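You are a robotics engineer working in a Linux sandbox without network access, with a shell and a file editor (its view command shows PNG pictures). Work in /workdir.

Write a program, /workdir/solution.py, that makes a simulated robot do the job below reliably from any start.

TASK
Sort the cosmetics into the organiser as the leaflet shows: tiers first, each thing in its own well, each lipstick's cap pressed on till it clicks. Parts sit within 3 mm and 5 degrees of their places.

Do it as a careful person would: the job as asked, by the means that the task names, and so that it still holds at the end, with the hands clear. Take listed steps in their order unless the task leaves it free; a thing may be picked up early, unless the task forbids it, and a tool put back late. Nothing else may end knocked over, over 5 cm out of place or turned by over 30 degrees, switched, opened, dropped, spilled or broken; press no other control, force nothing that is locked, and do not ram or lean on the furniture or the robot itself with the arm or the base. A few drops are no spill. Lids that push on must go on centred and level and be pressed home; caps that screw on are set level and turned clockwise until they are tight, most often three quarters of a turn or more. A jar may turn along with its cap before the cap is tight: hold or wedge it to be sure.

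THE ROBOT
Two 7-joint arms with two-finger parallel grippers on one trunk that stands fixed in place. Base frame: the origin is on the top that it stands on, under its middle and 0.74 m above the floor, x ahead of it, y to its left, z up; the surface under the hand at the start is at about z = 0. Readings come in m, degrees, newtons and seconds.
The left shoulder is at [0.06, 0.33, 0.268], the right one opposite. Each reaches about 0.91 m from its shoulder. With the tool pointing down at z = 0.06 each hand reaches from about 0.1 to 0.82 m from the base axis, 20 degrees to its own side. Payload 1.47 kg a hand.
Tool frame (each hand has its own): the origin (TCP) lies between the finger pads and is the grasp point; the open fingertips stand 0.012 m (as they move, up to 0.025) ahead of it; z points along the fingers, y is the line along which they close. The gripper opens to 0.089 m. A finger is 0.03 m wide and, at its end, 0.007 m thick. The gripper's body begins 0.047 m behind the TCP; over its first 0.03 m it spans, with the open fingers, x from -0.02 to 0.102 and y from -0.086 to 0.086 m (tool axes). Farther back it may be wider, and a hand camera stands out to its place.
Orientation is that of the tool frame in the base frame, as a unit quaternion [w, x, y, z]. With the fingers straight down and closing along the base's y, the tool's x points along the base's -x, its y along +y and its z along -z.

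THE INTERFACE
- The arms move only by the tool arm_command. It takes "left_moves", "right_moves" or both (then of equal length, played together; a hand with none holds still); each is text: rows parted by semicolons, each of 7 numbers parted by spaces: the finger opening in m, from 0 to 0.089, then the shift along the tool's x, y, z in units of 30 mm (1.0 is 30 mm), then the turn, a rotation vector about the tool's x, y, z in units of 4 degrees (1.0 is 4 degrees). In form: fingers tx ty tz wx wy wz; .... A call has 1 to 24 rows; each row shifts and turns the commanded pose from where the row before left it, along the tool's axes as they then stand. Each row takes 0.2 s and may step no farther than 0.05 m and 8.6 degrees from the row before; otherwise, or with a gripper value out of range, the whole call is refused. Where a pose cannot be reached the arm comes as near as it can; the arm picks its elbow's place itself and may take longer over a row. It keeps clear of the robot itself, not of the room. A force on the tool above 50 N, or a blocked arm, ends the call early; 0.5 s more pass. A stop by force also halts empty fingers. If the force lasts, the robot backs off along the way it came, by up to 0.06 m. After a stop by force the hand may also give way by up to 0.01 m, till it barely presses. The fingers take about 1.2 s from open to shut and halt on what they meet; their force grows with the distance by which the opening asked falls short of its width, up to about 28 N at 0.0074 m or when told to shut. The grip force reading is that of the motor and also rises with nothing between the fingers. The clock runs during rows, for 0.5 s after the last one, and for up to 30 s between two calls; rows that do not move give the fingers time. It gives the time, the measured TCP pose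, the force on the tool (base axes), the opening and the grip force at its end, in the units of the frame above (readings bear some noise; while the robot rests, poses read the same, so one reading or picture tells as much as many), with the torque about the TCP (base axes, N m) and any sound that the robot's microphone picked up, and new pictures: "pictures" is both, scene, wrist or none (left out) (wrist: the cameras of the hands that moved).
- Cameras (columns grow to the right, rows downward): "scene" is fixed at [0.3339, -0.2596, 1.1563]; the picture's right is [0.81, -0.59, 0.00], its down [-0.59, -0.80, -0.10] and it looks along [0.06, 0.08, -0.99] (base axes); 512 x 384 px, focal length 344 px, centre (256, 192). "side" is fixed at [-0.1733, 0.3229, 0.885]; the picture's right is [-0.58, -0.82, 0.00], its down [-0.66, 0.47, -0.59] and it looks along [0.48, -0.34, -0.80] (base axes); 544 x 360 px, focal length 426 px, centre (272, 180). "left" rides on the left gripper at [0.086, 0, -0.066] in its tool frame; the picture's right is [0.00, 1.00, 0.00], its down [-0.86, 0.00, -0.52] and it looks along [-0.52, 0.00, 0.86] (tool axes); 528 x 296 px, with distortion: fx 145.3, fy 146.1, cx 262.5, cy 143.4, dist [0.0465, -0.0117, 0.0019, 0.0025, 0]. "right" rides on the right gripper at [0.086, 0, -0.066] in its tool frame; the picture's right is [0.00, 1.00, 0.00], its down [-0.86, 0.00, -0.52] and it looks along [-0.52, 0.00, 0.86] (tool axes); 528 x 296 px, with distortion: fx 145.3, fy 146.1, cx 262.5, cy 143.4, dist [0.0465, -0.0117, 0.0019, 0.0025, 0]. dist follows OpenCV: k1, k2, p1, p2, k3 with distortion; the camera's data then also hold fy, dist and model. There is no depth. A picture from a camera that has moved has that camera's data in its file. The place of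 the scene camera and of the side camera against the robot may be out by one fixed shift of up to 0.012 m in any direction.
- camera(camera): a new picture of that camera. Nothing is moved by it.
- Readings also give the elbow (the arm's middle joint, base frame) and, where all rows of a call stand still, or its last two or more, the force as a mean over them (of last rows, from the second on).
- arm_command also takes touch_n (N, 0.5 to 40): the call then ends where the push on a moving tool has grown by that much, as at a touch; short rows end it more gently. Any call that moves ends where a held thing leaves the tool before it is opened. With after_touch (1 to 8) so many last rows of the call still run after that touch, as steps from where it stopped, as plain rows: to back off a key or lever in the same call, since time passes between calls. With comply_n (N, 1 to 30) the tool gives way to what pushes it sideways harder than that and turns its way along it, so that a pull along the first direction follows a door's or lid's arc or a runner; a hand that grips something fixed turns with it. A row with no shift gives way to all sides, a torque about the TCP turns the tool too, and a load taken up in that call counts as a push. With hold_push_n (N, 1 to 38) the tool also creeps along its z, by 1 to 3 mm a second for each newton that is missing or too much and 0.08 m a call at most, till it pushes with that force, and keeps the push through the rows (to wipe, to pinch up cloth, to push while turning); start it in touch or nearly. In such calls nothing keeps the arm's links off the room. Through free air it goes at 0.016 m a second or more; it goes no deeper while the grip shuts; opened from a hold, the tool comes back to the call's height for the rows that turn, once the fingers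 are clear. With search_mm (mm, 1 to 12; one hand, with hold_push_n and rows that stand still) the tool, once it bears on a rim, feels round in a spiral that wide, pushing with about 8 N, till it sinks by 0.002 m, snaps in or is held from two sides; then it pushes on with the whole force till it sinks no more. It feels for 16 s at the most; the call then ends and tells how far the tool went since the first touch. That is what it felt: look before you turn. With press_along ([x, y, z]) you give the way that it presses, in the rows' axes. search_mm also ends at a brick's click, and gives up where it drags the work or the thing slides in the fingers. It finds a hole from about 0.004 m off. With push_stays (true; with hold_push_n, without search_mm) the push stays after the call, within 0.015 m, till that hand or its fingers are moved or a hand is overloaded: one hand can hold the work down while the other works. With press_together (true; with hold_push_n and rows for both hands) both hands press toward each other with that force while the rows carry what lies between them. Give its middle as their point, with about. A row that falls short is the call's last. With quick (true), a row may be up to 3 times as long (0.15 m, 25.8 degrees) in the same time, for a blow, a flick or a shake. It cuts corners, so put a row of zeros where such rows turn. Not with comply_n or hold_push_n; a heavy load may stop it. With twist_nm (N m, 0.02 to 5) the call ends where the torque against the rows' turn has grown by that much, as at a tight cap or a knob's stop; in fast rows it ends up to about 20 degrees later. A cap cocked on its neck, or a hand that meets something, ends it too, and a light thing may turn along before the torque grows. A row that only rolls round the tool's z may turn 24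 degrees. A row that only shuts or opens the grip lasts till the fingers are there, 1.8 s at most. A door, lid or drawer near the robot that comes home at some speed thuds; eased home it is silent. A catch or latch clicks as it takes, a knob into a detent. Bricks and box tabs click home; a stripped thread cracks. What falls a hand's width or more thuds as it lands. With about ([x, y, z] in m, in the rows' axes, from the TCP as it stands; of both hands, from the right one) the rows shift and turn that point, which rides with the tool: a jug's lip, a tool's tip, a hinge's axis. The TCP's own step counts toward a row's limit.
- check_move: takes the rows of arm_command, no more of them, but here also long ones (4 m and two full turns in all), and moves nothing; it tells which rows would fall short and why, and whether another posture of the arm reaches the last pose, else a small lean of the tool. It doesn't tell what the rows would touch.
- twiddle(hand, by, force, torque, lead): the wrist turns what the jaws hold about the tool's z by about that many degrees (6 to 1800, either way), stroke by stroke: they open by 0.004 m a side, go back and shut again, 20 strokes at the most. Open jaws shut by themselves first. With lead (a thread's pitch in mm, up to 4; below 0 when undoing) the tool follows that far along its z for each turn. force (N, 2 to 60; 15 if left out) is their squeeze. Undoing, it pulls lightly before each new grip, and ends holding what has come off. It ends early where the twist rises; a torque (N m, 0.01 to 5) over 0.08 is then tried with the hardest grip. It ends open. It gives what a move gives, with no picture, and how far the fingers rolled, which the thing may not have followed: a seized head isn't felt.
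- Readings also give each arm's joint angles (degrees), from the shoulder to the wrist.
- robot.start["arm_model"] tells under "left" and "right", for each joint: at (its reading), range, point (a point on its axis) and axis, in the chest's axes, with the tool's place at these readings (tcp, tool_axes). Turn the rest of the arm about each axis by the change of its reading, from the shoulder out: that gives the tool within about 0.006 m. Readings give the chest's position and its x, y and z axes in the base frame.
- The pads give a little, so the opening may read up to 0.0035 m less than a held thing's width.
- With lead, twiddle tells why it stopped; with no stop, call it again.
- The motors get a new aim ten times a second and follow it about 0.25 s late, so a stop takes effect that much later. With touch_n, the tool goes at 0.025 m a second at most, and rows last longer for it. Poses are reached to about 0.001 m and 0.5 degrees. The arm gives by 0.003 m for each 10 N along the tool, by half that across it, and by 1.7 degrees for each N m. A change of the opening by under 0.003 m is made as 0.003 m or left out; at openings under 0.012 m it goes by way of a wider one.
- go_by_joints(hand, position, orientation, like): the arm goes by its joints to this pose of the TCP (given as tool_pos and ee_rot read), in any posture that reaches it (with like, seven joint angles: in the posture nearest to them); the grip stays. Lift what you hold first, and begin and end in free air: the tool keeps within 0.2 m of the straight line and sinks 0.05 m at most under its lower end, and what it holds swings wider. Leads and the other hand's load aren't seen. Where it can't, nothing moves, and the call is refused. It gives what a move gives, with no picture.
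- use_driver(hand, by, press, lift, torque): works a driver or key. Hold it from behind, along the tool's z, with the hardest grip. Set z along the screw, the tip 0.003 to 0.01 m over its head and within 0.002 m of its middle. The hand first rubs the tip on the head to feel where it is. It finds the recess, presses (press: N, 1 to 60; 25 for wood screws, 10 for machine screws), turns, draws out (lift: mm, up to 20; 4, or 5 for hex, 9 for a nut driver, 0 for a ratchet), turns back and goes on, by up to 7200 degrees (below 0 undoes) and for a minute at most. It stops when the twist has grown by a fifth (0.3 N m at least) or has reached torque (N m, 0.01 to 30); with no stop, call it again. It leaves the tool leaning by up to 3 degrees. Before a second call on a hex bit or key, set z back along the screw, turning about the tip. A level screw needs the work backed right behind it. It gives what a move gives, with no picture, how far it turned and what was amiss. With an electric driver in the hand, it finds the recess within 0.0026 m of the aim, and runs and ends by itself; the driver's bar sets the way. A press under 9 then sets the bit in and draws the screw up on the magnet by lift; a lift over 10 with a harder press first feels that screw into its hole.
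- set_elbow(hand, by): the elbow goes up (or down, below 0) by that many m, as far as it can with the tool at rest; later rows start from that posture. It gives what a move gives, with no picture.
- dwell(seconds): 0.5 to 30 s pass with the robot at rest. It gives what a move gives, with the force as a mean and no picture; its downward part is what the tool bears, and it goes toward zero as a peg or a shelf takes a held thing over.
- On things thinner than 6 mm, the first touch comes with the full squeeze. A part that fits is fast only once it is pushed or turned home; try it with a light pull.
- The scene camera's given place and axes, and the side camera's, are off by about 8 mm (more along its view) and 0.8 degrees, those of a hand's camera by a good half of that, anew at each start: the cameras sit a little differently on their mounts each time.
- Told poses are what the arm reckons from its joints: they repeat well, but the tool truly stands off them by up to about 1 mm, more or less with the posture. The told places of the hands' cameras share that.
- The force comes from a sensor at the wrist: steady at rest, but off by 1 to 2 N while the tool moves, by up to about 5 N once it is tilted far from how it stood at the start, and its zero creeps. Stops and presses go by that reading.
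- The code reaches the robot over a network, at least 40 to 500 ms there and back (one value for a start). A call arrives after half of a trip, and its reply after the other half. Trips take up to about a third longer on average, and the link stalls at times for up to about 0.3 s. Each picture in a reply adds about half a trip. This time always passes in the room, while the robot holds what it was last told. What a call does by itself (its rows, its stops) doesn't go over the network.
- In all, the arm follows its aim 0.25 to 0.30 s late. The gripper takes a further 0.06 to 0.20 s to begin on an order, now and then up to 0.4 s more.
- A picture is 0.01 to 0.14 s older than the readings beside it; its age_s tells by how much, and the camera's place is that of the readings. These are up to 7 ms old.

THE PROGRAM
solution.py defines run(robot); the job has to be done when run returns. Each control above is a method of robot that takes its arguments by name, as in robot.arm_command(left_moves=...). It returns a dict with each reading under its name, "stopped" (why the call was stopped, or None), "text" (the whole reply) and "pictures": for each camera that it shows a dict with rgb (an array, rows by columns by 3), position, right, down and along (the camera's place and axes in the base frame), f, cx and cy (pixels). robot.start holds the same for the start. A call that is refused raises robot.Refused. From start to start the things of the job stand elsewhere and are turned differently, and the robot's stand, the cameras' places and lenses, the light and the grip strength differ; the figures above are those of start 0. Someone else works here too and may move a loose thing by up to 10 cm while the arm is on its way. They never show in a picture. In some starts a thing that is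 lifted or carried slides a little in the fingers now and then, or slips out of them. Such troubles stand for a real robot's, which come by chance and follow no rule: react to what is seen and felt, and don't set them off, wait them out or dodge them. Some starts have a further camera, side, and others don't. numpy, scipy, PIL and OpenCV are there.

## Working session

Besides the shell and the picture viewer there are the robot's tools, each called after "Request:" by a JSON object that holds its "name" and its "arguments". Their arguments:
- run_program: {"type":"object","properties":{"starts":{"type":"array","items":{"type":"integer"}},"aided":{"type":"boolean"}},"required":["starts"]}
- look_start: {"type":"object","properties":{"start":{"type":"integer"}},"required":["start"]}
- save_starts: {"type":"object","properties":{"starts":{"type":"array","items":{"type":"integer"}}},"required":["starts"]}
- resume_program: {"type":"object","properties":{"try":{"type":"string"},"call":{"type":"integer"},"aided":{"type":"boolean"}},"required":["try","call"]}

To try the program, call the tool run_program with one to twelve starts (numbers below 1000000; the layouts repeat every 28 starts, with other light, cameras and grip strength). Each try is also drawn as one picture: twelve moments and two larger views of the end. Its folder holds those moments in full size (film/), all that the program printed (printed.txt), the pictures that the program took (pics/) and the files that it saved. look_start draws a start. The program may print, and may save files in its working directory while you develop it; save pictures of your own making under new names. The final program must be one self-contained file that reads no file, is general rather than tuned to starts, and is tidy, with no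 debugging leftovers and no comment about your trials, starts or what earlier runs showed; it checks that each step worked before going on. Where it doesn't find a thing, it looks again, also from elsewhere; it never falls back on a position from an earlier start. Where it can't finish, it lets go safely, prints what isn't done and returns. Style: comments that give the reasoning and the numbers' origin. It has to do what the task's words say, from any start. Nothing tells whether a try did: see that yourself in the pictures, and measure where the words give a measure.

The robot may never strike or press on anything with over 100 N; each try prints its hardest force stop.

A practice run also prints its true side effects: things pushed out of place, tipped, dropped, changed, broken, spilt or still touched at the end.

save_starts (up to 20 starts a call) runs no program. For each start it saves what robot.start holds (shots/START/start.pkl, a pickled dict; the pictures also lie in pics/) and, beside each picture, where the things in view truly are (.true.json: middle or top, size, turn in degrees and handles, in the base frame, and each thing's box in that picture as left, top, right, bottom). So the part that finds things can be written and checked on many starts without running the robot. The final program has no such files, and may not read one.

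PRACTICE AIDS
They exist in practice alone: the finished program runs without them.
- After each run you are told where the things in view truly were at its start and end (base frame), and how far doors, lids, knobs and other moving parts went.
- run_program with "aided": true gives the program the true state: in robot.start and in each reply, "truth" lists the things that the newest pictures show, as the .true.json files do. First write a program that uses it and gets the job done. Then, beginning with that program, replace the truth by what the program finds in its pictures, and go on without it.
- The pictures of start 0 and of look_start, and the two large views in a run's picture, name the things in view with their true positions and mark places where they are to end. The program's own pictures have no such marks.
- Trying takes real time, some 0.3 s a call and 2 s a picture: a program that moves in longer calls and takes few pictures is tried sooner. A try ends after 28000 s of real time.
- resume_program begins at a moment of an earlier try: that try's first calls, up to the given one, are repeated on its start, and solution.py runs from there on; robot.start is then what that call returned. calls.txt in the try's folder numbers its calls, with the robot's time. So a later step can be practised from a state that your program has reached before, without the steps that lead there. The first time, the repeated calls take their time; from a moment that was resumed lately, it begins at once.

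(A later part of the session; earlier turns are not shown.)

```bash
cd /workdir; cat src/a_geometry.py src/b3_things.py src/b4_hand.py; cat dev/cl.py dev/rec.py dev/sh.py dev/st.py; ls runs | tail -12
```

```text
"""Sorts the cosmetics into the organiser: tiers, then the rows from the back, then the caps.

Every thing has a small model (outline and colours). The hand cameras' pictures are searched for
it by colour, and its edges then give its place to a few tenths of a millimetre. The same models
tell which way of holding a thing leaves the fingers room. Each part goes through one loop: look,
grip, look, carry, look, feel it home, let go, look.

Lengths are in mm and angles in degrees, except where the robot is spoken to. A pose is a 4 x 4
matrix in the base frame.
"""
import itertools

import cv2
import numpy as np
from scipy.spatial.transform import Rotation


# ---------------------------------------------------------------------------------------------
# Poses
# ---------------------------------------------------------------------------------------------

def make_pose(position=(0, 0, 0), axes=None):
    pose = np.eye(4)
    pose[:3, 3] = position
    if axes is not None:
        pose[:3, :3] = axes
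    return pose


def shift(x=0.0, y=0.0, z=0.0):
    return make_pose((x, y, z))


def turn(x=0.0, y=0.0, z=0.0):
    """The pose of a rotation vector."""
    return make_pose(axes=cv2.Rodrigues(np.radians([x, y, z]))[0])


def inverse(pose):
    return make_pose(-pose[:3, 3] @ pose[:3, :3], pose[:3, :3].T)


def transform(pose, points):
    return points @ pose[:3, :3].T + pose[:3, 3]


def rotation_vector(pose):
    return np.degrees(Rotation.from_matrix(pose[:3, :3]).as_rotvec())


def heading(vector):
    return np.degrees(np.arctan2(vector[1], vector[0]))


def wrap(angle):
    return (angle + 180) % 360 - 180


def unit(vectors):
    return vectors / (np.linalg.norm(vectors, axis=-1, keepdims=True) + 1e-12)


def gap(a, b):
    """How far two poses lie apart: (distance, angle)."""
    between = inverse(a) @ b
    return np.linalg.norm(between[:3, 3]), np.linalg.norm(rotation_vector(between))


def tool_pose(position, yaw, lean=0.0):
    """Fingers down. At yaw 0 the camera is on the robot's side; a lean above 0 lowers it."""
    return shift(*position) @ turn(z=yaw) @ turn(y=180 - lean)


def tool_yaw(pose):
    return heading(pose[:3, 1]) - 90


class Trouble(Exception):
    """A step didn't work; whoever catches this looks again and tries anew."""


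class Lost(Trouble):
    """A body isn't where it was thought to be."""

    def __init__(self, message, body):
        super().__init__(message)
        self.body = body


# ---------------------------------------------------------------------------------------------
# The things of the job. Sizes were measured in close pictures from the hand cameras, and the
# wells' depths by touch. Which thing goes where is read off the leaflet.
# ---------------------------------------------------------------------------------------------

def bottle(*rows, crimp=0):
    """A round thing from (radius, height, colour) rows, closed at the foot and on top."""
    return Shape([(0, 0, rows[0][2]), *rows, (0, rows[-1][1])], crimp=crimp)


def lipstick(paint):
    bullet = paint + " bullet"
    return bottle((10.5, 0, paint), (10.5, 34, paint), (7.8, 34, "any"), (7.8, 52, "any"),
                  (5.9, 52, bullet), (5.8, 62, bullet), (1.8, 70, bullet))


def cap(paint):
    """Its foot is its mouth."""
    return Shape([(0, 0, "any"), (10.5, 0, paint), (10.5, 40.5, paint), (9, 42, paint), (0, 42)])


COSMETICS = {
    "tube": bottle((13, 0, "red"), (13, 22, "yellow"), (0.8, 98, "yellow"), crimp=16),
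    "aloe": bottle((17.5, 0, "aloe"), (17.5, 83, "green"), (13.5, 87, "green"), (13.5, 112, "green")),
    "mascara": bottle((9.5, 0, "navy"), (9.5, 61, "any"), (9.5, 96, "silver")),
    "blusher": bottle((11.7, 0, "rose"), (11.7, 50, "any"), (11.4, 64, "rust"), (10.2, 65, "rust"),
                      (15.6, 88.5, "rust"), (12.7, 97.3, "rust"), (7.6, 102, "rust")),
    "kabuki": bottle((15, 0, "black"), (15, 34, "any"), (15, 48, "peach"), (13.6, 48.8, "peach"),
                     (19.5, 71.5, "peach"), (15.8, 79, "peach"), (10, 83, "peach")),
    "cologne": bottle((12.5, 0, "teal"), (12.5, 45.6, "teal"), (8.7, 50.4, "any"), (8.7, 72, "silver")),
    "primer": bottle((14, 0, "orange"), (14, 56, "orange"), (10.5, 60.3, "blue"), (10.5, 84, "blue")),
    "foundation": bottle((16, 0, "beige"), (16, 52, "beige"), (11.6, 57, "black"), (11.6, 86, "black")),
    "milk": bottle((18, 0, "white"), (18, 58.3, "white"), (13, 63.6, "white"), (13, 84, "white")),
    "red lipstick": lipstick("red"),
    "pink lipstick": lipstick("pink"),
    "purple lipstick": lipstick("purple"),
    "glitter": bottle((15.5, 0, "rose"), (15.5, 22.4, "gold"), (15.5, 37, "gold")),
    "wax": bottle((18.5, 0, "grey"), (18.5, 25.5, "black"), (18.5, 40, "black")),
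}

# How far over its foot the fingertips take each thing, best first: high enough to stay out of
# the well, and where the pads meet a straight part. Brushes are taken by their handles.
TIP_HEIGHTS = {
    "tube": (50, 58), "aloe": (91, 60), "mascara": (68, 45), "blusher": (35, 60), "kabuki": (22, 50),
    "cologne": (53, 28), "primer": (63, 36), "foundation": (62, 32), "milk": (42, 66),
    "lipstick": (20,), "glitter": (20,), "wax": (22,), "cap": (20,),
}

# Each tier: its height, its wells' depth, its slot's y in the base, and its wells from left to
# right. In a tier's frame, and the base's, x runs to the right and the labels face -y.
TIERS = {
    "low tier": (25, 16, -50.6, ["red lipstick", "pink lipstick", "purple lipstick", "glitter", "wax"]),
    "middle tier": (40, 20, 0.0, ["cologne", "primer", "foundation", "milk"]),
    "high tier": (55, 21, 50.6, ["tube", "aloe", "mascara", "blusher", "kabuki"]),
}
WELL_PLAY = 0.7        # a well's radius over that of its thing's foot
BASE_FLOOR = 10.0
CAP_SEAT = 34.0        # a cap's mouth over its lipstick's foot, once it has clicked


def wells(names):
    return zip(np.linspace(-97.5, 97.5, len(names)), names)


def tier(height, names):
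    return Shape([(0, 0, "ochre"), (0, height, "ochre"), (-23, height)], half=(125, 23),
                 marks=[circle_mark(x, height, COSMETICS[name].rows[1, 0] + WELL_PLAY)
                        for x, name in wells(names)])


BASE = Shape([(0, 0, "stone"), (0, 22, "stone"), (-9, 22, "stone"), (-9, BASE_FLOOR, "stone"),
              (-83.2, BASE_FLOOR)], half=(134.8, 83.2), border=30,
             marks=[line_mark((-115, y, 22), (115, y, 22), 10) for y in (-26.8, -23.8, 23.8, 26.8)])
BLUE_TRAY = Shape([(-5, 0, "sky"), (0, 26, "sky"), (-5, 26, "sky"), (-10, 3, "sky"), (-80, 3)],
                  half=(144, 80), corner=32, border=30)
DARK_TRAY = Shape([(-3, 0, "maroon"), (0, 14, "maroon"), (-4, 14, "maroon"), (-7, 4, "maroon"), (-74, 4)],
                  half=(138.5, 74), corner=23, border=30)
# The leaflet is the face of a slab that takes in its stand. It leans back by 30.
LEAFLET = Shape([(0, 0, "any"), (0, 100, "paper"), (-150, 100)], half=(210, 150))
LEAFLET_REST = shift(z=130) @ turn(x=60) @ shift(z=-100)
# The robot's own camera mast and the feet of its arms.
MAST, ARM_FOOT = bottle((45, 0, "any"), (45, 600, "any")), bottle((65, 0, "any"), (65, 330, "any"))


# ---------------------------------------------------------------------------------------------
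# The hand, as balls (x, y, z, radius) in the tool frame
# ---------------------------------------------------------------------------------------------

WIDEST = 89.0
CAMERA = make_pose((86.45, 0, -66)) @ turn(y=-31.14) @ turn(z=90)


def fingertip(opening):
    """How far the tips stand ahead of the TCP: each finger swings on links 55 long."""
    return np.sqrt(55 ** 2 - (opening / 2 - 9) ** 2) - 29.9


def balls(start, end, radius, half_width):
    """A slab of balls between two (y, z) points, and its mirror image."""
    count = int(np.linalg.norm(np.subtract(end, start)) / (1.3 * radius)) + 2
    across = np.linspace(radius - half_width, half_width - radius, int(1.4 * half_width / radius) + 1)
    return [(x, side * y, z, radius) for y, z in np.linspace(start, end, count)
            for x in across for side in (-1, 1)]


def finger_balls(opening):
    y, z = opening / 2, fingertip(opening)
    pivot, root = np.array([35, -91]), np.array([y + 26, z - 61])
    out, ahead = unit(root - pivot)
    knee = pivot + 45 * np.array([out, ahead]) + 18 * np.array([ahead, -out])
    return np.array(balls((y + 3.5, z - 3.5), (y + 3.5, z - 38), 3.6, 15.5)      # the pad's plate
                    + balls((y + 5, z - 15), (y + 8, z - 35), 4, 15.5)           # its back
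                    + balls((y + 9, z - 36), root, 8, 15)                        # the finger's root
                    + balls(root, knee, 8, 10) + balls(knee, pivot, 8, 10)       # outer link
                    + balls((y + 11, z - 46), (20, -76), 7, 19))                 # inner link


HOUSING = np.array(balls((0, -67), (30, -67), 20, 20) + balls((0, -105), (15, -105), 38, 38)
                   + [(0, 0, z, 50) for z in (-150, -200, -250)]                 # the wrist
                   + [(x, 0, 0.6 * x - 130, 9) for x in (44, 54, 64, 74)]        # the camera's strut
                   + [(90, 0, -73, 21)])                                         # the camera
from logs import *
log=pickle.load(open(ROOT+'runs/%s/log.pkl'%sys.argv[1],'rb'))
S=module('a')
for k in eval(sys.argv[2]):
    n,kw,r=log[k]
    if isinstance(r,str): print(k,n,'REFUSED',r[:100]);continue
    if n=='check_move': print(k,n,r['text'][:150]);continue
    side='left' if 'left_moves' in kw or kw.get('hand')=='left' else 'right'
    w,x,y,z=r[side+'_ee_rot'];R=S.Rotation.from_quat([x,y,z,w]).as_matrix();P=S.make_pose(np.multiply(r[side+'_tool_pos'],1000),R)
    print(k,side[0],'t%.0f'%r['clock'],'rows',kw.get(side+'_moves','').count(';')+1,{a:b for a,b in kw.items() if 'moves' not in a and a not in('position','orientation','like')},P[:3,3].round(1),'yaw %.0f lean %.0f'%(S.tool_yaw(P),np.degrees(np.arccos(-R[2,2]))),'F',np.round(r[side+'_ft_force'],1),'w %.1f'%(r[side+'_gripper_width']*1000),(r['stopped'] or '')[:int(sys.argv[3]) if len(sys.argv)>3 else 50])


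_NOTES = []
_REC = [None]
_JOB = []
_STATES = {}
_init = Job.__init__


def _new_init(self, robot):
    _init(self, robot); _JOB[:] = [self]


Job.__init__ = _new_init


def note(*items):
    def text(x):
        if isinstance(x, (np.ndarray, list, tuple)):
            return '[' + ' '.join(text(float(v)) for v in np.ravel(x)) + ']'
        if isinstance(x, (float, np.floating)):
            return ('%.2f' % x if abs(x) < 3 else '%.1f' % x if abs(x) < 100 else '%.0f' % x).replace('0.', '.', int(abs(x) < 0.995))
        return str(x)
    line = '%d ' % (len(_REC[0]._log) - 1 if _REC[0] else 0) + ' '.join(map(text, items))
    _NOTES.append(line)
    if _REC[0] and _JOB:
        j = _JOB[0]
        _STATES[len(_REC[0]._log) - 1] = dict(
            pose={b.name: b.pose for b in j.scene.known()}, done=[b.name for b in j.scene.parts if b.done],
            arms={a.side: (a.mount, a.tint, a.held and a.held.name, a.grip) for a in j.arms})
    if _REC[0] is None or _REC[0]._echo:
        print(line)


class _Recorder:
    def __init__(self, robot, echo=False):
        self._r = robot; self.start = robot.start; self.Refused = robot.Refused; self._echo = echo
        self._log = [('start', {}, self._strip(robot.start))]
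    def _strip(self, r):
        r = dict(r); r['pictures'] = {k: {a: (b if a != 'rgb' else int(b.astype('int64').sum())) for a, b in p.items()} for k, p in r.get('pictures', {}).items()}
        return r
    def __getattr__(self, name):
        def call(**kw):
            try:
                r = getattr(self._r, name)(**kw)
            except self.Refused as e:
                self._log.append((name, kw, str(e))); raise
            self._log.append((name, kw, self._strip(r)))
            if r.get('heard'): note('heard', r['heard'])
            if len(self._log) % 40 == 0: self._save()
            return r
        return call
    def _save(self):
        import pickle
        pickle.dump(_STATES, open('states.pkl', 'wb'))
        if self._echo: return
        pickle.dump(self._log, open('log.pkl', 'wb'))
        open('notes.txt', 'w').write('\n'.join(_NOTES) + '\n')


_run = run


def run(robot, echo=False):
    rec = _REC[0] = _Recorder(robot, echo)
    try:
        _run(rec)
    finally:
        rec._save()
from st import *
# sh.py size RUN:body:k,k.. ...
ims=[];size=int(sys.argv[1]);RR={}
for arg in sys.argv[2:]:
    run,name,ks=arg.split(':');R=RR.get(run) or RR.setdefault(run,Run(run))
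    for k in map(int,ks.split(',')):
        k=max(j for j in R.looks() if j<=k)
        v,job=R.view(k);sc=job.scene;b=sc.by[name];j=k
        while b.pose is None: j-=1;b.pose=R.job(j).scene.by[name].pose
        ims.append(label(crop(v,b,sc.known(),size,r=max(25,1.6*b.shape.reach*145/v.project(b.centre()[None])[1][0])),'%s %d'%(run[9:],k)))
montage(ims,'../tmp/a.png',1300//size)
from logs import *
S=full()
class Rb: pass
class Run:
    def __init__(s,run):
        s.log=load_log(run);s.states=pickle.load(open(ROOT+'runs/%s/states.pkl'%run,'rb'));s.name=run
    def job(s,k):
        rb=Rb();rb.start=s.log[0][2];job=S.Job(rb);sc=job.scene
        st=s.states[min([j for j in s.states if j>=k] or [max(s.states)])]
        sc.by={b.name:b for b in [sc.leaflet,sc.base]+sc.trays+sc.parts}
        for n,b in sc.by.items(): b.pose=st['pose'].get(n);b.done=n in st['done']
        for a in job.arms:
            a.mount,a.tint,h,a.grip=st['arms'][a.side];a.doubt=3;a.held=sc.by.get(h);a.reply=s.log[k][2]
        return job
    def view(s,k,job=None):
        job=job or s.job(k);r=s.log[k][2]
        a=[a for a in job.arms if a.side in r['pictures']][0];a.reply=r
        return S.View(a),job
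    def looks(s): return [k for k,(n,kw,r) in enumerate(s.log) if k and isinstance(r,dict) and r['pictures']]
def bright(v,gain=None):
    im=(v.rgb+8.)*v.arm.tint
    return np.clip(im*(gain or 1.25)-8,0,255).astype(np.uint8)[:,:,::-1]
def crop(v,b,others=(),size=150,dots=True,r=None,gain=None):
    c=v.project(b.centre()[None]);u=c[0][0];r=r or max(12,1.35*b.shape.reach*v.lens[0,0]/c[1][0]);sc=size/2/r
    M=np.array([[sc,0,size/2-u[0]*sc],[0,sc,size/2-u[1]*sc]])
    im=cv2.warpAffine(bright(v,gain),M,(size,size),flags=cv2.INTER_CUBIC)
    if dots:
        s=S.Sighting(v,b,b.pose,others)
        for q in v.project(S.transform(b.pose,s.points))[0]@M[:,:2].T+M[:,2]: cv2.circle(im,(int(q[0]*16),int(q[1]*16)),14,(0,255,0),-1,cv2.LINE_AA,4)
    return im
def whole(v,bodies,others,sc=2,gain=None):
    im=cv2.resize(bright(v,gain),None,fx=sc,fy=sc,interpolation=cv2.INTER_CUBIC)
    for b in bodies:
        if b.pose is None: continue
        s=S.Sighting(v,b,b.pose,others)
        for u in (v.project(S.transform(b.pose,s.points))[0]+.5)*sc-.5:
            cv2.circle(im,(int(u[0]*16),int(u[1]*16)),12,(0,255,0),-1,cv2.LINE_AA,4)
    return im
def label(im,t):
    im=np.ascontiguousarray(im);cv2.putText(im,str(t),(2,12),0,.42,(255,255,0),1,cv2.LINE_AA);return im
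017_start5
018_start8
019_start8
020_start8
021_start30
021_start32
021_start34
021_start36
021_start39
021_start42
021_start49
021_start51
```

```bash
cd /workdir; for s in 36 39; do echo == $s; grep -nE "TROUBLE|ELBOW|BY JOINTS|force|PLAN over" runs/021_start$s/notes.txt | cut -c1-190 | head -60; done
```

```text
== 36
49:75 PLAN over low tier right [470 -660 .00] 1.00
62:99 TROUBLE the low tier isn't where it was
78:142 ELBOW [26.8 -57.9 -62.9 130 -49.0 86.9 -106] [-58.0 -17.7 -.00 135 -.00 63.0 -148]
86:171 ELBOW [-59.7 -24.3 86.7 115 26.1 68.7 106] [36.4 .54 .00 116 .01 63.4 126]
87:173 BY JOINTS [-58.1 -12.7 89.6 116 14.0 64.8 115] [36.4 .54 .00 116 .01 63.4 126]
173:295 PLAN over red cap left [560 39.0 10.5] .00
185:330 PLAN over red cap left [530 420 .00] 1.00
186:332 travel left [560 75.7 319] 89.5 room 21.5 5 gap [118 127] dq 173 stopped in row 14 (left hand): the force on the tool passed its limit at 59 N (the readings are from after the stop);
187:332 TROUBLE the left arm met something on its way
188:333 PLAN over red cap left [530 441 10.5] .00
198:358 PLAN over red cap left [530 420 .00] 1.00
199:360 travel left [530 402 319] -89.6 room 21.7 5 gap [152 102] dq 125 stopped in row 19 (left hand): the force on the tool passed its limit at 54 N (the readings are from after the stop);
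200:360 TROUBLE the left arm met something on its way
201:361 PLAN over red cap left [370 -108 10.5] .00
205:368 TROUBLE the red cap isn't where it was
206:372 travel left [629 420 271] -180 room 19.4 2 gap [46.3 17.7] dq 17.7 stopped in row 13 (left hand): the force on the tool passed its limit at 58 N (the readings are from after the stop
215:391 PLAN over red cap left [530 420 .00] 1.00
216:394 travel left [518 474 319] -87.4 room 21.4 5 gap [178 87.7] dq 98.7 stopped in row 22 (left hand): the force on the tool passed its limit at 62 N (the readings are from after the stop
217:394 TROUBLE the left arm met something on its way
218:395 PLAN over red cap left [370 -108 10.5] .00
228:420 PLAN over red cap right [350 -420 .00] 1.00
245:470 PLAN over pink cap left [370 -168 10.5] .00
257:503 PLAN over pink cap right [290 -540 .00] 1.00
276:561 PLAN over purple cap right [420 -552 10.5] .00
286:590 PLAN over purple cap right [410 -570 .00] 1.00
288:592 ELBOW [-130 82.1 89.8 118 -28.1 74.6 -83.8] [-62.1 17.9 2.02 116 43.8 84.8 -142]
335:672 ELBOW [-54.4 -31.8 105 98.3 31.9 74.7 29.3] [66.1 12.5 -.01 99.9 -.20 67.5 51.1]
336:674 BY JOINTS [-67.8 -19.6 127 99.1 16.3 69.8 39.7] [66.1 12.5 -.01 99.9 -.20 67.5 51.1]
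337:676 TROUBLE the left arm can't get there: it found no way there; nothing moved
339:678 ELBOW [-107 -28.5 123 91.0 24.7 73.4 -2.30] [28.4 18.6 -.00 91.6 -.06 69.6 13.4]
340:680 BY JOINTS [-131 -19.6 156 92.1 8.5 69.6 7.7] [28.4 18.6 -.00 91.6 -.06 69.6 13.4]
341:682 TROUBLE the left arm can't get there: it found no way there; nothing moved
343:684 ELBOW [-125 -20.8 148 92.1 11.7 69.8 -24.4] [28.3 18.6 .01 91.6 .08 69.6 -16.7]
344:686 BY JOINTS [-125 -21.2 148 91.3 11.9 70.7 -24.4] [28.3 18.6 .01 91.6 .08 69.6 -16.7]
345:688 TROUBLE the left arm can't get there: it found no way there; nothing moved
347:690 ELBOW [-119 -23.1 140 90.9 15.3 71.5 33.5] [28.5 18.6 -.01 91.5 -.17 69.7 43.5]
348:692 BY JOINTS [-132 -20.1 156 91.2 8.3 70.4 37.9] [28.5 18.6 -.01 91.5 -.17 69.7 43.5]
349:694 TROUBLE the left arm can't get there: it found no way there; nothing moved
351:696 ELBOW [-126 -21.6 148 90.8 12.0 71.0 -144] [28.3 19.0 .01 90.9 .18 70.3 -137]
352:698 BY JOINTS [-126 -21.6 148 90.8 11.9 71.0 -145] [28.3 19.0 .01 90.9 .18 70.3 -137]
353:700 TROUBLE the left arm can't get there: it found no way there; nothing moved
355:703 ELBOW [-98.5 -42.4 104 88.4 41.1 81.9 108] [28.5 19.0 -.01 90.9 -.18 70.3 134]
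356:705 BY JOINTS [-121 -23.1 142 90.4 14.4 71.8 124] [28.5 19.0 -.01 90.9 -.18 70.3 134]
357:707 TROUBLE the left arm can't get there: it found no way there; nothing moved
359:709 ELBOW [-127 -21.1 150 91.1 10.8 70.5 66.6] [28.5 18.7 -.01 91.3 -.24 69.9 73.6]
360:711 BY JOINTS [-126 -20.8 150 91.4 10.1 70.5 66.7] [28.5 18.7 -.01 91.3 -.24 69.9 73.6]
361:713 TROUBLE the left arm can't get there: it found no way there; nothing moved
363:715 ELBOW [-122 -22.2 144 91.2 13.3 70.9 94.7] [28.5 18.9 -.01 91.1 -.24 70.1 104]
364:717 BY JOINTS [-143 -19.3 170 90.7 3.2 70.7 101] [28.5 18.9 -.01 91.1 -.24 70.1 104]
365:719 TROUBLE the left arm can't get there: it found no way there; nothing moved
367:722 ELBOW [-128 -21.1 151 90.7 10.8 71.1 -114] [28.2 18.9 .02 91.0 .25 70.1 -107]
368:724 BY JOINTS [-128 -21.1 151 90.9 10.8 70.9 -113] [28.2 18.9 .02 91.0 .25 70.1 -107]
369:726 TROUBLE the left arm can't get there: it found no way there; nothing moved
371:728 ELBOW [-127 -2.80 116 114 3.2 64.3 1.40] [-10.8 1.22 .00 114 -.01 64.5 4.2]
372:730 BY JOINTS [-127 -2.90 115 114 2.40 64.7 2.50] [-10.8 1.22 .00 114 -.01 64.5 4.2]
377:744 ELBOW [-116 17.0 135 139 -15.1 53.8 109] [17.0 -11.8 .00 140 .01 52.2 96.4]
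378:746 BY JOINTS [-135 13.6 153 140 -7.8 52.2 103] [17.0 -11.8 .00 140 .01 52.2 96.4]
578:1070 ELBOW [-51.6 57.6 132 147 -39.1 82.1 -75.7] [66.3 -35.6 -.04 150 .31 65.7 -114]
579:1072 BY JOINTS [-93.9 37.3 163 150 -11.1 66.9 -103] [66.3 -35.6 -.04 150 .31 65.7 -114]
580:1074 TROUBLE the right arm can't get there: it found no way there; nothing moved
== 39
51:83 travel left [271 -302 235] -180 room 5.6 3 gap [784 54.2] dq 112 stopped in row 5 (left hand): the force on the tool passed its limit at 55 N (the readings are from after the stop); th
52:83 TROUBLE the left arm met something on its way
54:86 travel left [271 -302 235] .17 room 36.1 3 gap [789 133] dq 155 stopped in row 4 (left hand): the force on the tool passed its limit at 64 N (the readings are from after the stop); the
55:86 TROUBLE the left arm met something on its way
57:89 travel left [301 -302 195] -180 room 28.4 2 gap [711 49.9] dq 95.6 stopped in row 8 (left hand): the force on the tool passed its limit at 50 N (the readings are from after the stop); 
58:89 TROUBLE the left arm met something on its way
69:105 ELBOW [-18.4 33.8 100 129 -37.7 63.5 13.1] [74.0 -4.2 .00 131 .00 52.8 -16.0]
70:107 BY JOINTS [-43.7 9.0 119 131 -9.4 53.1 -9.1] [74.0 -4.2 .00 131 .00 52.8 -16.0]
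71:109 TROUBLE the left arm can't get there: it found no way there; nothing moved
73:113 ELBOW [-124 -29.6 99.9 108 31.6 69.5 116] [-11.9 8.0 .00 110 .00 62.0 138]
74:115 BY JOINTS [-136 -15.1 119 110 14.5 63.5 128] [-11.9 8.0 .00 110 .00 62.0 138]
75:117 TROUBLE the left arm can't get there: it found no way there; nothing moved
77:119 ELBOW [-139 -14.1 124 116 14.1 57.0 99.1] [-10.9 8.1 .00 117 .00 55.1 109]
78:121 BY JOINTS [-138 -13.6 124 117 13.8 55.9 98.8] [-10.9 8.1 .00 117 .00 55.1 109]
79:123 TROUBLE the left arm can't get there: it found no way there; nothing moved
81:125 ELBOW [-149 -7.8 129 121 7.0 54.3 -82.6] [-17.8 5.1 .00 121 -.00 54.4 -77.8]
82:127 BY JOINTS [-149 -7.7 129 121 7.4 54.5 -83.7] [-17.8 5.1 .00 121 -.00 54.4 -77.8]
94:160 ELBOW [-29.5 -88.4 55.9 150 58.7 105 85.8] [52.6 -37.2 -.01 157 .06 60.5 142]
122:205 TROUBLE the fingers can't get at the low tier
123:206 TROUBLE the fingers can't get at the low tier
124:207 TROUBLE the fingers can't get at the low tier
125:208 TROUBLE the fingers can't get at the low tier
126:209 TROUBLE the fingers can't get at the low tier
127:210 TROUBLE the fingers can't get at the low tier
133:226 PLAN over red cap right [410 -519 10.5] .00
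144:252 PLAN over red cap right [350 -420 .00] 1.00
161:292 PLAN over pink cap right [410 -519 10.5] .00
169:308 ELBOW [51.0 -32.8 -76.0 134 -36.6 61.1 -92.5] [-31.0 -6.8 -.01 136 .08 51.0 -121]
173:320 PLAN over pink cap right [290 -540 .00] 1.00
175:321 ELBOW [79.7 -45.7 -119 102 4.0 89.1 -125] [-53.4 27.6 2.08 100 30.6 98.4 -149]
176:323 BY JOINTS [113 -28.5 -162 101 25.8 95.6 -145] [-53.4 27.6 2.08 100 30.6 98.4 -149]
191:367 TROUBLE the purple cap isn't where it was
203:396 PLAN over purple cap right [540 -552 10.5] .00
213:423 PLAN over purple cap right [410 -540 .00] 1.00
343:630 ELBOW [-50.0 43.6 126 133 -34.4 78.8 -103] [62.0 -22.2 -.01 135 .07 67.5 -133]
344:632 BY JOINTS [-106 22.6 169 135 -4.2 67.6 -129] [62.0 -22.2 -.01 135 .07 67.5 -133]
345:634 TROUBLE the right arm can't get there: it found no way there; nothing moved
347:637 ELBOW [-163 66.1 126 134 -47.9 95.8 -93.1] [-65.1 -28.0 -.01 139 .06 68.8 -140]
348:639 BY JOINTS [-174 54.3 128 136 -40.0 85.4 -102] [-65.1 -28.0 -.01 139 .06 68.8 -140]
349:641 TROUBLE the right arm can't get there: it found no way there; nothing moved
351:644 ELBOW [-172 56.0 128 136 -41.4 87.1 170] [-64.9 -28.1 .01 139 -.08 68.8 130]
352:646 BY JOINTS [-174 53.8 128 136 -39.3 85.5 168] [-64.9 -28.1 .01 139 -.08 68.8 130]
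353:648 TROUBLE the right arm can't get there: it found no way there; nothing moved
355:651 ELBOW [-90.0 59.4 100 95.9 -58.5 95.6 25.2] [-27.1 10.1 -.00 101 .02 69.3 -12.1]
378:694 ELBOW [-66.7 -52.6 109 76.2 49.4 84.1 59.4] [71.1 31.0 -.00 79.4 -.00 69.6 85.1]
379:696 BY JOINTS [-93.1 -33.0 158 78.8 12.3 70.7 78.3] [71.1 31.0 -.00 79.4 -.00 69.6 85.1]
428:781 ELBOW [-40.9 -16.8 104 105 17.2 71.6 -107] [70.4 5.0 .00 105 -.15 69.6 -94.5]
429:783 BY JOINTS [-46.7 -12.0 112 105 11.8 70.4 -103] [70.4 5.0 .00 105 -.15 69.6 -94.5]
430:785 TROUBLE the left arm can't get there: it found no way there; nothing moved
432:787 ELBOW [-73.5 -43.1 104 82.4 41.7 86.4 -13.1] [56.3 20.2 .00 85.2 .03 74.7 11.3]
433:789 BY JOINTS [-102 -22.2 153 85.0 10.2 75.4 4.9] [56.3 20.2 .00 85.2 .03 74.7 11.3]
434:791 TROUBLE the left arm can't get there: it found no way there; nothing moved
436:793 ELBOW [-98.6 -23.1 148 84.7 12.2 75.8 -26.2] [56.3 20.2 -.00 85.2 -.04 74.7 -18.7]
437:795 BY JOINTS [-98.5 -22.9 148 85.1 12.1 75.6 -26.2] [56.3 20.2 -.00 85.2 -.04 74.7 -18.7]
438:797 TROUBLE the left arm can't get there: it found no way there; nothing moved
440:799 ELBOW [-91.3 -25.4 138 84.6 17.0 76.7 30.5] [56.3 20.2 .01 85.2 .10 74.7 41.2]
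441:801 BY JOINTS [-102 -22.2 153 85.0 10.0 75.4 35.2] [56.3 20.2 .01 85.2 .10 74.7 41.2]
442:803 TROUBLE the left arm can't get there: it found no way there; nothing moved
444:805 ELBOW [-98.2 -23.0 148 84.9 12.2 75.5 -56.4] [56.3 20.2 -.01 85.2 -.10 74.7 -48.7]
445:807 BY JOINTS [-98.3 -22.9 148 85.0 12.3 75.5 -56.5] [56.3 20.2 -.01 85.2 -.10 74.7 -48.7]
```

```bash
cd /workdir; cat src/c_vision.py
```

```text
# ---------------------------------------------------------------------------------------------
# Seeing
# ---------------------------------------------------------------------------------------------

RAY_STOPS = np.r_[2.5, 4, np.arange(6, 40, 3), np.arange(42, 190, 6)]


class View:
    """One picture of a hand camera, undistorted, with the place that it was taken from."""

    def __init__(self, arm):
        picture = arm.reply["pictures"][arm.side]
        self.arm, self.width = arm, arm.width()
        self.lens = np.array([[picture["f"], 0, picture["cx"]],
                              [0, picture["fy"], picture["cy"]], [0, 0, 1]])
        self.size = picture["rgb"].shape[1::-1]
        maps = cv2.initUndistortRectifyMap(self.lens, np.array(picture["dist"]), None, self.lens,
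                                           self.size, cv2.CV_32FC1)
        self.rgb = cv2.remap(picture["rgb"], *maps, cv2.INTER_CUBIC, borderMode=cv2.BORDER_REPLICATE)
        self.framed = ((maps[0] > 2) & (maps[0] < self.size[0] - 3)
                       & (maps[1] > 2) & (maps[1] < self.size[1] - 3))
        # The camera's axes are told with more digits than the tool's.
        axes = Rotation.from_matrix(np.transpose(
            [picture[key] for key in ("right", "down", "along")])).as_matrix()
        self.tool = make_pose(arm.pose()[:3, 3], axes @ CAMERA[:3, :3].T)
        # In logarithms an edge is as strong in shadow as in light.
        self.smooth = cv2.GaussianBlur(self.rgb.astype(np.float32), (0, 0), 0.7)
        self.logs = np.log(self.smooth + 20)
        across, down = (cv2.Sobel(self.logs, -1, *order, scale=1 / 8) for order in ((1, 0), (0, 1)))
        self.grain = np.stack([(across ** 2 - down ** 2).sum(-1), 2 * (across * down).sum(-1)], -1)
        self.refresh()

    def aim(self):
        self.camera = self.tool @ self.arm.mount
        self.eye = self.camera[:3, 3]
        self.matrix = self.lens @ inverse(self.camera)[:3]

    def refresh(self):
        """Works out what depends on the camera's mount and tint."""
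        self.aim()
        self.codes = colour_codes(np.log((self.smooth + BLACK_LEVEL) * self.arm.tint))
        hidden = np.pad(~self.framed[3:-3, 3:-3], 3, constant_values=True).astype(np.uint8)
        hand = finger_balls(self.width)
        pixels, depths = self.project(transform(self.tool, hand[:, :3]))
        for pixel, depth, radius in zip(pixels, depths, hand[:, 3]):
            size = radius * self.lens[0, 0] / depth + self.arm.doubt
            cv2.circle(hidden, (round(pixel[0]), round(pixel[1])), round(size), 1, -1)
        housing = self.project(transform(self.tool, np.array([[37.0, 0, -52]])))[0][0, 1]
        hidden[int(housing - 2 * self.arm.doubt):] = 1
        self.clear = hidden == 0

    def project(self, points):
        seen = points @ self.matrix[:, :3].T + self.matrix[:, 3]
        depths = np.maximum(seen[..., 2], 10)
        return np.where(seen[..., 2:] > 10, seen[..., :2] / depths[..., None], -99), depths

    def cells(self, points):
        """The row and column that each point falls on; what is outside falls on the frame."""
        pixels = self.project(points)[0] + 0.5
        return (np.clip(pixels[..., 1], 0, self.size[1] - 1).astype(int),
                np.clip(pixels[..., 0], 0, self.size[0] - 1).astype(int))

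    def light(self, points):
        """The median brightness at the points, as a logarithm."""
        return np.median(np.log((self.smooth[self.cells(points)] + BLACK_LEVEL)).mean(1))

    def normals(self, points, tangents):
        way = unit(self.project(points + 0.1 * tangents)[0] - self.project(points)[0])
        return np.stack([way[..., 1], -way[..., 0]], -1)


def white_balance(views):
    """The gains that give the table its usual colour: it is the commonest one near that."""
    grid = np.stack(np.meshgrid(np.arange(100, 560, 12), np.arange(-700, 600, 12), [0]), -1)
    samples = []
    for view in views:
        cells = view.cells(grid)
        near = np.linalg.norm(grid - view.eye, axis=-1) < 500
        samples.append(np.log(view.smooth[cells][view.clear[cells] & near] + BLACK_LEVEL))
    away = np.vstack(samples) - np.log(np.add(PAINTS["wood"][:3], BLACK_LEVEL))
    hues, cast = away - away.mean(1, keepdims=True), np.zeros(3)
    for width in (0.15, 0.1, 0.07, 0.05, 0.05):
        weights = np.exp(-0.5 * ((hues - cast) ** 2).sum(1) / width ** 2)
        cast = np.average(hues, 0, weights)
    return np.exp(-np.average(away, 0, weights))


def bare_table(views, points):
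    """From -1 to 1: how sure it is that wood shows at these points, in the two best views."""
    evidence = [np.full(points.shape[:-1], -1.0)] * 2
    for view in views:
        cells = view.cells(points)
        near = np.linalg.norm(points - view.eye, axis=-1) < 650
        evidence.append(np.where(view.clear[cells] & near,
                                 EVIDENCE[PAINT_INDEX["wood"], view.codes[cells]], -1))
    return np.sort(evidence, axis=0)[-2:].mean(0)


def rough_mount(views):
    """The camera's place to 2 mm, from where the open fingers stand in its pictures.

    The black fingers are all that is dark in every picture. Points just inside their outline
    are compared with points just outside it, for each shift of the camera.
    """
    light = np.percentile([view.logs.mean(2) for view in views], 80, axis=0)
    light = np.minimum(light, np.median(light) - 0.3).astype(np.float32)
    view = views[0]
    y, z = view.width / 2 + 0.6, fingertip(view.width)
    corners = [(-14, y, z - 36), (-14, y, z - 2), (14, y + 0.5, z - 1.2),
               (14, y + 6, z - 1.2), (15.5, y + 7.5, z - 20)]
    points, tangents = (np.vstack(part) for part in zip(*(
        line_mark(start, end, 2.0) for start, end in zip(corners, corners[1:]))))
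    points, tangents = np.r_[points, points * [1, -1, 1]], np.r_[tangents, tangents * [-1, 1, -1]]
    points = transform(view.tool, points)
    across = view.normals(points, tangents @ view.tool[:3, :3].T)
    grid = np.stack(np.meshgrid(*[np.arange(-6, 7)] * 3), -1).reshape(-1, 1, 3)
    best = np.zeros(3)
    for step in (3.0, 1.0, 0.25):
        shifts = best + step * grid
        pixels = view.project(points - shifts @ view.camera[:3, :3].T)[0]
        outside, inside = (cv2.remap(light, (pixels + side * (1 + step) * across).astype(np.float32),
                                     None, cv2.INTER_LINEAR) for side in (1, -1))
        best = shifts[(outside - inside).sum(1).argmax(), 0]
    return view.arm.mount @ shift(*best)


def transform_all(poses, points):
    return points @ poses[:, :3, :3].transpose(0, 2, 1) + poses[:, None, :3, 3]


class Sighting:
    """The parts of a body that a view would show if the body stood at about this pose."""

    def __init__(self, view, body, pose, others):
        self.view, self.body, self.pose, shape = view, body, pose, body.shape
        eye = transform(inverse(pose), view.eye)
        centre = body.centre(pose)
        way = unit(view.eye - centre)
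        self.blockers = [other for other in others if other is not body and np.linalg.norm(
            np.cross(way, other.centre() - centre)) < shape.reach + other.shape.reach]
        facing = (shape.normals * unit(eye - shape.skin)).sum(1)
        chosen = np.nonzero(facing > 0.15)[0]
        chosen = chosen[self._visible(shape.skin[chosen])]
        self.skin, self.paints = shape.skin[chosen], shape.skin_paints[chosen]
        depths = view.project(transform(pose, self.skin))[1]
        self.pixel_counts = (shape.areas * facing)[chosen] * (view.lens[0, 0] / depths) ** 2
        points, tangents = shape.edges(eye)
        chosen = self._visible(points)
        self.points, self.tangents = points[chosen], tangents[chosen]
        self.across = view.normals(transform(pose, self.points), self.tangents @ pose[:3, :3].T)
        self.scale = view.lens[0, 0] / np.maximum(
            np.linalg.norm(eye - self.points, axis=1), 100)        # pixels per mm

    def _visible(self, local):
        points = transform(self.pose, local)
        visible = self.view.clear[self.view.cells(points)] & (points[:, 2] > -20)
        rays = points[:, None] + RAY_STOPS[:, None] * unit(self.view.eye - points)[:, None]
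        own = transform(inverse(self.pose), rays[visible])
        visible[visible] = self.body.shape.distance(own).min(1) > -0.7
        for other in self.blockers:
            visible[visible] = other.distance(rays[visible]).min(1) > 1.0
        return visible

    def rate(self, poses):
        """For each pose: the sums of colour and of edge evidence, and their weights."""
        view = self.view
        cells = view.cells(transform_all(poses, self.skin))
        colour = (EVIDENCE[self.paints, view.codes[cells]] * view.clear[cells]) @ self.pixel_counts
        cells = view.cells(transform_all(poses, self.points))
        x, y = self.across.T
        power = np.maximum((view.grain[cells] * np.c_[x * x - y * y, 2 * x * y]).sum(-1), 0)
        edge = (power / (power + EDGE_POWER) * view.clear[cells]) @ self.scale ** 2
        return np.array([colour, edge]), np.array([self.pixel_counts.sum(), (self.scale ** 2).sum()])

    def measure(self, pose, reach):
        """Finds each edge point's edge within so many pixels, to a fraction of a pixel.

        Gives the points in the body's frame, the pixels found, their normals and their weights.
        """
        view, points = self.view, transform(pose, self.points)
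        pixels = view.project(points)[0]
        across = view.normals(points, self.tangents @ pose[:3, :3].T)
        steps = np.arange(-reach - 1, reach + 1.01, 0.5)
        strip = (pixels[:, None, None] + steps[:, None, None] * across[:, None, None]
                 + np.array([-0.8, 0, 0.8])[:, None] * (across @ [[0, 1], [-1, 0]])[:, None, None])
        strip = strip.reshape(len(points), -1, 2).astype(np.float32)
        values = cv2.remap(view.logs, strip, None, cv2.INTER_CUBIC)
        values = np.exp(0.7 * values).reshape(len(points), len(steps), 3, 3).mean(2)
        slope = np.linalg.norm(values[:, 2:] - values[:, :-2], axis=2)
        before, at, after, steps = slope[:, :-2], slope[:, 1:-1], slope[:, 2:], steps[2:-2]
        merit = ((at > before) & (at >= after)) * np.sqrt(at) * np.exp(-1.4 * (steps / reach) ** 2)
        best = np.arange(len(points)), merit.argmax(1)
        before, at, after = before[best], at[best], after[best]
        offsets = steps[best[1]] + 0.25 * (before - after) / np.minimum(before - 2 * at + after, -1e-6)
        contrast = at / (0.7 * np.linalg.norm(values[:, len(steps) // 2 + 2], axis=1) / np.sqrt(3))
        weights = np.clip(contrast / 0.12 - 0.15, 0, 1) * (merit[best] > 0)
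        return self.points, pixels + offsets[:, None] * across, across, weights


EDGE_POWER = 0.05 ** 2


def sightings(views, body, pose, others, most=8):
    """Sightings from the nearest views that show some of the body."""
    centre = body.centre(pose)
    found = []
    for view in sorted(views, key=lambda view: np.linalg.norm(view.eye - centre)):
        hull = transform(pose, body.shape.hull)
        if len(found) < most and view.clear[view.cells(hull)].mean() > 0.15:
            sighting = Sighting(view, body, pose, others)
            if len(sighting.points) >= 8:
                found.append(sighting)
    return found


def likeness(seen, poses):
    """How well the pictures agree with each pose: colour from -1 to 1 and edges from 0 to 1."""
    if not seen:
        return np.zeros((2, len(poses)))
    sums, weights = (sum(part) for part in zip(*(sighting.rate(poses) for sighting in seen)))
    return sums / (weights + [30, 3])[:, None]       # a glimpse of a few pixels counts for little


def twists(values):
    """Poses from rows of a shift and a rotation vector."""
    poses = np.tile(np.eye(4), (len(values), 1, 1))
    poses[:, :3, 3] = values[:, :3]
    poses[:, :3, :3] = Rotation.from_rotvec(np.radians(values[:, 3:])).as_matrix()
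    return poses


def twist(values):
    return twists(values[None])[0]


def spread_out(cells, yaws):
    """A pose at every cell for every yaw."""
    return twists(np.c_[np.repeat(cells, len(yaws), axis=0), np.zeros((len(cells) * len(yaws), 2)),
                        np.tile(yaws, len(cells))])


def spins(body, pose):
    """Whether turning the body about an upright changes its look."""
    return not body.shape.round or body.shape.crimp > 0 or abs(pose[2, 2]) < 0.9


def on_table(body, pose, span):
    """The freedom of a body that rests on something level: a frame, and how far the body may be
    out along and about that frame's axes."""
    yaw = min(np.degrees(span / (body.shape.crimp or body.shape.reach)), 40) * spins(body, pose)
    return shift(*body.centre(pose)), np.array([span, span, 0, 0, 0, yaw])


def settle(seen, pose, freedom):
    """The likest pose within a freedom, by grids that grow finer."""
    frame, spans = freedom
    grid = np.stack(np.meshgrid(*[np.arange(-3, 4) if span else [0] for span in spans]), -1)
    best, steps = np.zeros(6), spans / 3
    while True:
        values = best + grid.reshape(-1, 6) * steps
        poses = frame @ twists(values) @ (inverse(frame) @ pose)
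        colour, edge = likeness(seen, poses)
        # Coarse steps may straddle an edge. Of two poses that look alike the nearer one wins.
        k = (colour + edge * min(1.5, 3 / steps[:3].max())
             - 0.02 * ((values / (spans + 1e-9)) ** 2).sum(1)).argmax()
        if steps[:3].max() < 1:
            return poses[k]
        best, steps = values[k], steps / 2.2


def slopes_of(view, points, across):
    """How each edge point's pixel moves along its normal as the point moves."""
    pixels, depths = view.project(points)
    rows = view.matrix[:, :3]
    return (across @ rows[:2] - np.outer((across * pixels).sum(1), rows[2])) / depths[:, None], pixels


def twist_rows(slopes, points, frame):
    """The same for a shift (mm) and a turn (degrees) of the points in this frame."""
    moments = np.radians(np.cross(points - frame[:3, 3], slopes))
    return np.c_[slopes @ frame[:3, :3], moments @ frame[:3, :3]]


def adjust(seen, freedoms, calibrate=False):
    """Moves bodies till their edges fit best. freedoms maps each body to its freedom.

    The cameras move on their mounts as well: freely and for good in a calibration, otherwise a
    little and for this fit alone, so that far and slanting edges count for no more than is due.
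    """
    arms = list(dict.fromkeys(sighting.view.arm for sighting in seen))
    order = {thing: 6 * k + np.arange(6) for k, thing in enumerate([*freedoms, *arms])}
    play = np.repeat([3, 1] if calibrate else [0.3, 0.15], 3)
    sigmas = np.concatenate([sigma for _, sigma in freedoms.values()] + [play] * len(arms))
    starts, mounts = {body: body.pose for body in freedoms}, {arm: arm.mount for arm in arms}

    def aim(values):
        for arm in arms:
            arm.mount = mounts[arm] @ twist((values * sigmas)[order[arm]])
        for sighting in seen:
            sighting.view.aim()

    values = np.zeros(len(sigmas))
    for number, reach in enumerate((2.5, 2, 1.5)):
        edges = [sighting.measure(sighting.body.pose, reach) for sighting in seen]
        for tolerance in (4, 1.5, 0.6) if number == 0 else (0.5, 0.35):
            normal, pull = np.eye(len(sigmas)), -values
            for sighting, (local, found, across, weights) in zip(seen, edges):
                view, body = sighting.view, sighting.body
                points = transform(body.pose, local)
                slopes, pixels = slopes_of(view, points, across)
                misses = ((found - pixels) * across).sum(1)
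                weights = weights / (1 + (misses / tolerance) ** 2)
                columns = np.r_[order[body], order[view.arm]]
                rows = np.c_[twist_rows(slopes, points, freedoms[body][0]),
                             -twist_rows(slopes, points, view.camera)] * sigmas[columns]
                # Neighbouring points err together, so each counts as if 0.7 pixels out.
                normal[np.ix_(columns, columns)] += rows.T * weights @ rows / 0.7 ** 2
                pull[columns] += rows.T * weights @ misses / 0.7 ** 2
            values = values + np.linalg.solve(normal, pull)
            for body, (frame, _) in freedoms.items():
                body.pose = frame @ twist((values * sigmas)[order[body]]) @ inverse(frame) @ starts[body]
            aim(values)
    if not calibrate:
        aim(0 * values)


def candidates(views, body, rest, cells, yaws, count):
    """The few places among the cells (x, y, z of the floor) that look most like the body.

    rest is the body's pose over a cell. First the upright over each cell is tested for any of
    the body's colours, then the best cells are tested with its whole skin at every turn.
    """
    shape = body.shape
    top = transform(rest, shape.hull)[:, 2].max()
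    palette = EVIDENCE[[PAINT_INDEX[paint] for paint in set(shape.paints) - {"any"}]].max(0)
    probes = cells[:, None] + np.outer([0.35, 0.6, 0.9], [0, 0, top])
    sums, weights = 0, 0.3
    for view in views:
        at = view.cells(probes)
        weight = view.clear[at] * (300 / np.linalg.norm(probes - view.eye, axis=-1)) ** 4
        sums, weights = sums + (palette[view.codes[at]] * weight).sum(1), weights + weight.sum(1)
    cells = cells[np.argsort(-sums / weights)[:min(1500, 12000 // len(yaws))]]
    places = spread_out(cells, yaws)
    poses = places @ rest
    few = np.searchsorted(np.cumsum(shape.areas), (np.arange(90) + 0.5) / 90 * shape.areas.sum())
    points = transform_all(poses, shape.skin[few]).astype(np.float32)
    normals = (shape.normals[few] @ poses[:, :3, :3].transpose(0, 2, 1)).astype(np.float32)
    sums, weights = 0, 2.0
    for view in views:
        at, way = view.cells(points), view.eye.astype(np.float32) - points
        length = np.sqrt(np.einsum("ijk,ijk->ij", way, way))
        weight = view.clear[at] * np.maximum(np.einsum("ijk,ijk->ij", normals, way), 0) / length
        weight *= (300 / length) ** 3
        sums = sums + (EVIDENCE[shape.skin_paints[few], view.codes[at]] * weight).sum(1)
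        weights = weights + weight.sum(1)
    merits, best = sums / weights, []
    apart = 1.5 * max(shape.half.min(), shape.radius)
    while len(best) < count and merits.max() > -0.5:
        k = merits.argmax()
        best.append(poses[k])
        merits[np.linalg.norm(places[:, :3, 3] - places[k, :3, 3], axis=1) < apart] = -1
    return best
```

```bash
cd /workdir/dev; export OMP_NUM_THREADS=1; python3 cl.py 021_start36 '[331,332,359,360,371,372,393,394]' 260; python3 cl.py 021_start39 '[81,82,83,85,86,88,89]' 260; ls ../runs/021_start36 ../runs/021_start36/film
```

```text
331 l t693 rows 14 {} [558.9  60.1 318.9] yaw -90 lean 0 F [ 0.1 -0.6  0.1] w 32.9 
332 l t697 rows 24 {} [620.1 176.  307.2] yaw -145 lean 22 F [ 0.   0.8 -0.7] w 32.9 stopped in row 14 (left hand): the force on the tool passed its limit at 59 N (the readings are from after the stop); the commanded pose is now the measured one
359 l t762 rows 14 {} [529.1 421.4 318.6] yaw 90 lean 0 F [ 0.3 -0.2  0.5] w 32.5 
360 l t767 rows 24 {} [627.1 284.7 307.8] yaw -190 lean 31 F [-0.3  0.7  0. ] w 32.9 stopped in row 19 (left hand): the force on the tool passed its limit at 54 N (the readings are from after the stop); the commanded pose is now the measured one
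371 l t796 rows 4 {} [529.9 420.2 198. ] yaw -90 lean 0 F [-0.3 -0.3  0.2] w 88.7 
372 l t799 rows 13 {} [596.7 439.5 243.9] yaw -163 lean 3 F [-0.8  0.7 -0.7] w 88.7 stopped in row 13 (left hand): the force on the tool passed its limit at 58 N (the readings are from after the stop); the commanded pose is now the measured one
393 l t843 rows 15 {} [517.3 439.8 318.1] yaw -268 lean 0 F [ 0.1 -0.3  0.1] w 32.5 
394 l t848 rows 24 {} [635.7 341.2 314.4] yaw -174 lean 38 F [-4.7 -2.7 -1.6] w 32.5 stopped in row 22 (left hand): the force on the tool passed its limit at 62 N (the readings are from after the stop); the commanded pose is now the measured one
81 l t194 rows 7 {} [198.2 779.7 430.1] yaw -100 lean 0 F [ 0.7 -0.1  0. ] w 58.0 
82 l t200 rows 24 {} [600.1 447.6 348.8] yaw -132 lean 1 F [-4.1  2.3  0.7] w 58.0 
83 l t202 rows 24 {} [614.3 394.5 341.9] yaw -126 lean 6 F [ 0.5 -0.8 -1.1] w 58.0 stopped in row 5 (left hand): the force on the tool passed its limit at 55 N (the readings are from after the stop); the commanded pose is now the measured one
85 l t206 rows 7 {} [612.9 397.2 423.7] yaw -127 lean 5 F [0.  0.1 0.6] w 58.0 
86 l t207 rows 24 {} [607.8 387.9 415.6] yaw -133 lean 8 F [ 0.5 -0.6 -2. ] w 58.0 stopped in row 4 (left hand): the force on the tool passed its limit at 64 N (the readings are from after the stop); the commanded pose is now the measured one
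88 l t210 rows 4 {} [606.5 388.7 456.6] yaw -134 lean 6 F [ 0.5 -0.1  0.5] w 58.0 
89 l t213 rows 24 {} [614.5 289.1 434.1] yaw -131 lean 10 F [ 0.2 -0.3 -1. ] w 58.0 stopped in row 8 (left hand): the force on the tool passed its limit at 50 N (the readings are from after the stop); the commanded pose is now the measured one
../runs/021_start36:
calls.txt
film
film.png
log.pkl
notes.txt
pics
printed.txt
solution.py
states.pkl

../runs/021_start36/film:
00_0s.png
01_80s.png
02_204s.png
03_338s.png
04_668s.png
05_1039s.png
06_1428s.png
07_1955s.png
08_2682s.png
09_3140s.png
10_3682s.png
11_4295s.png
```

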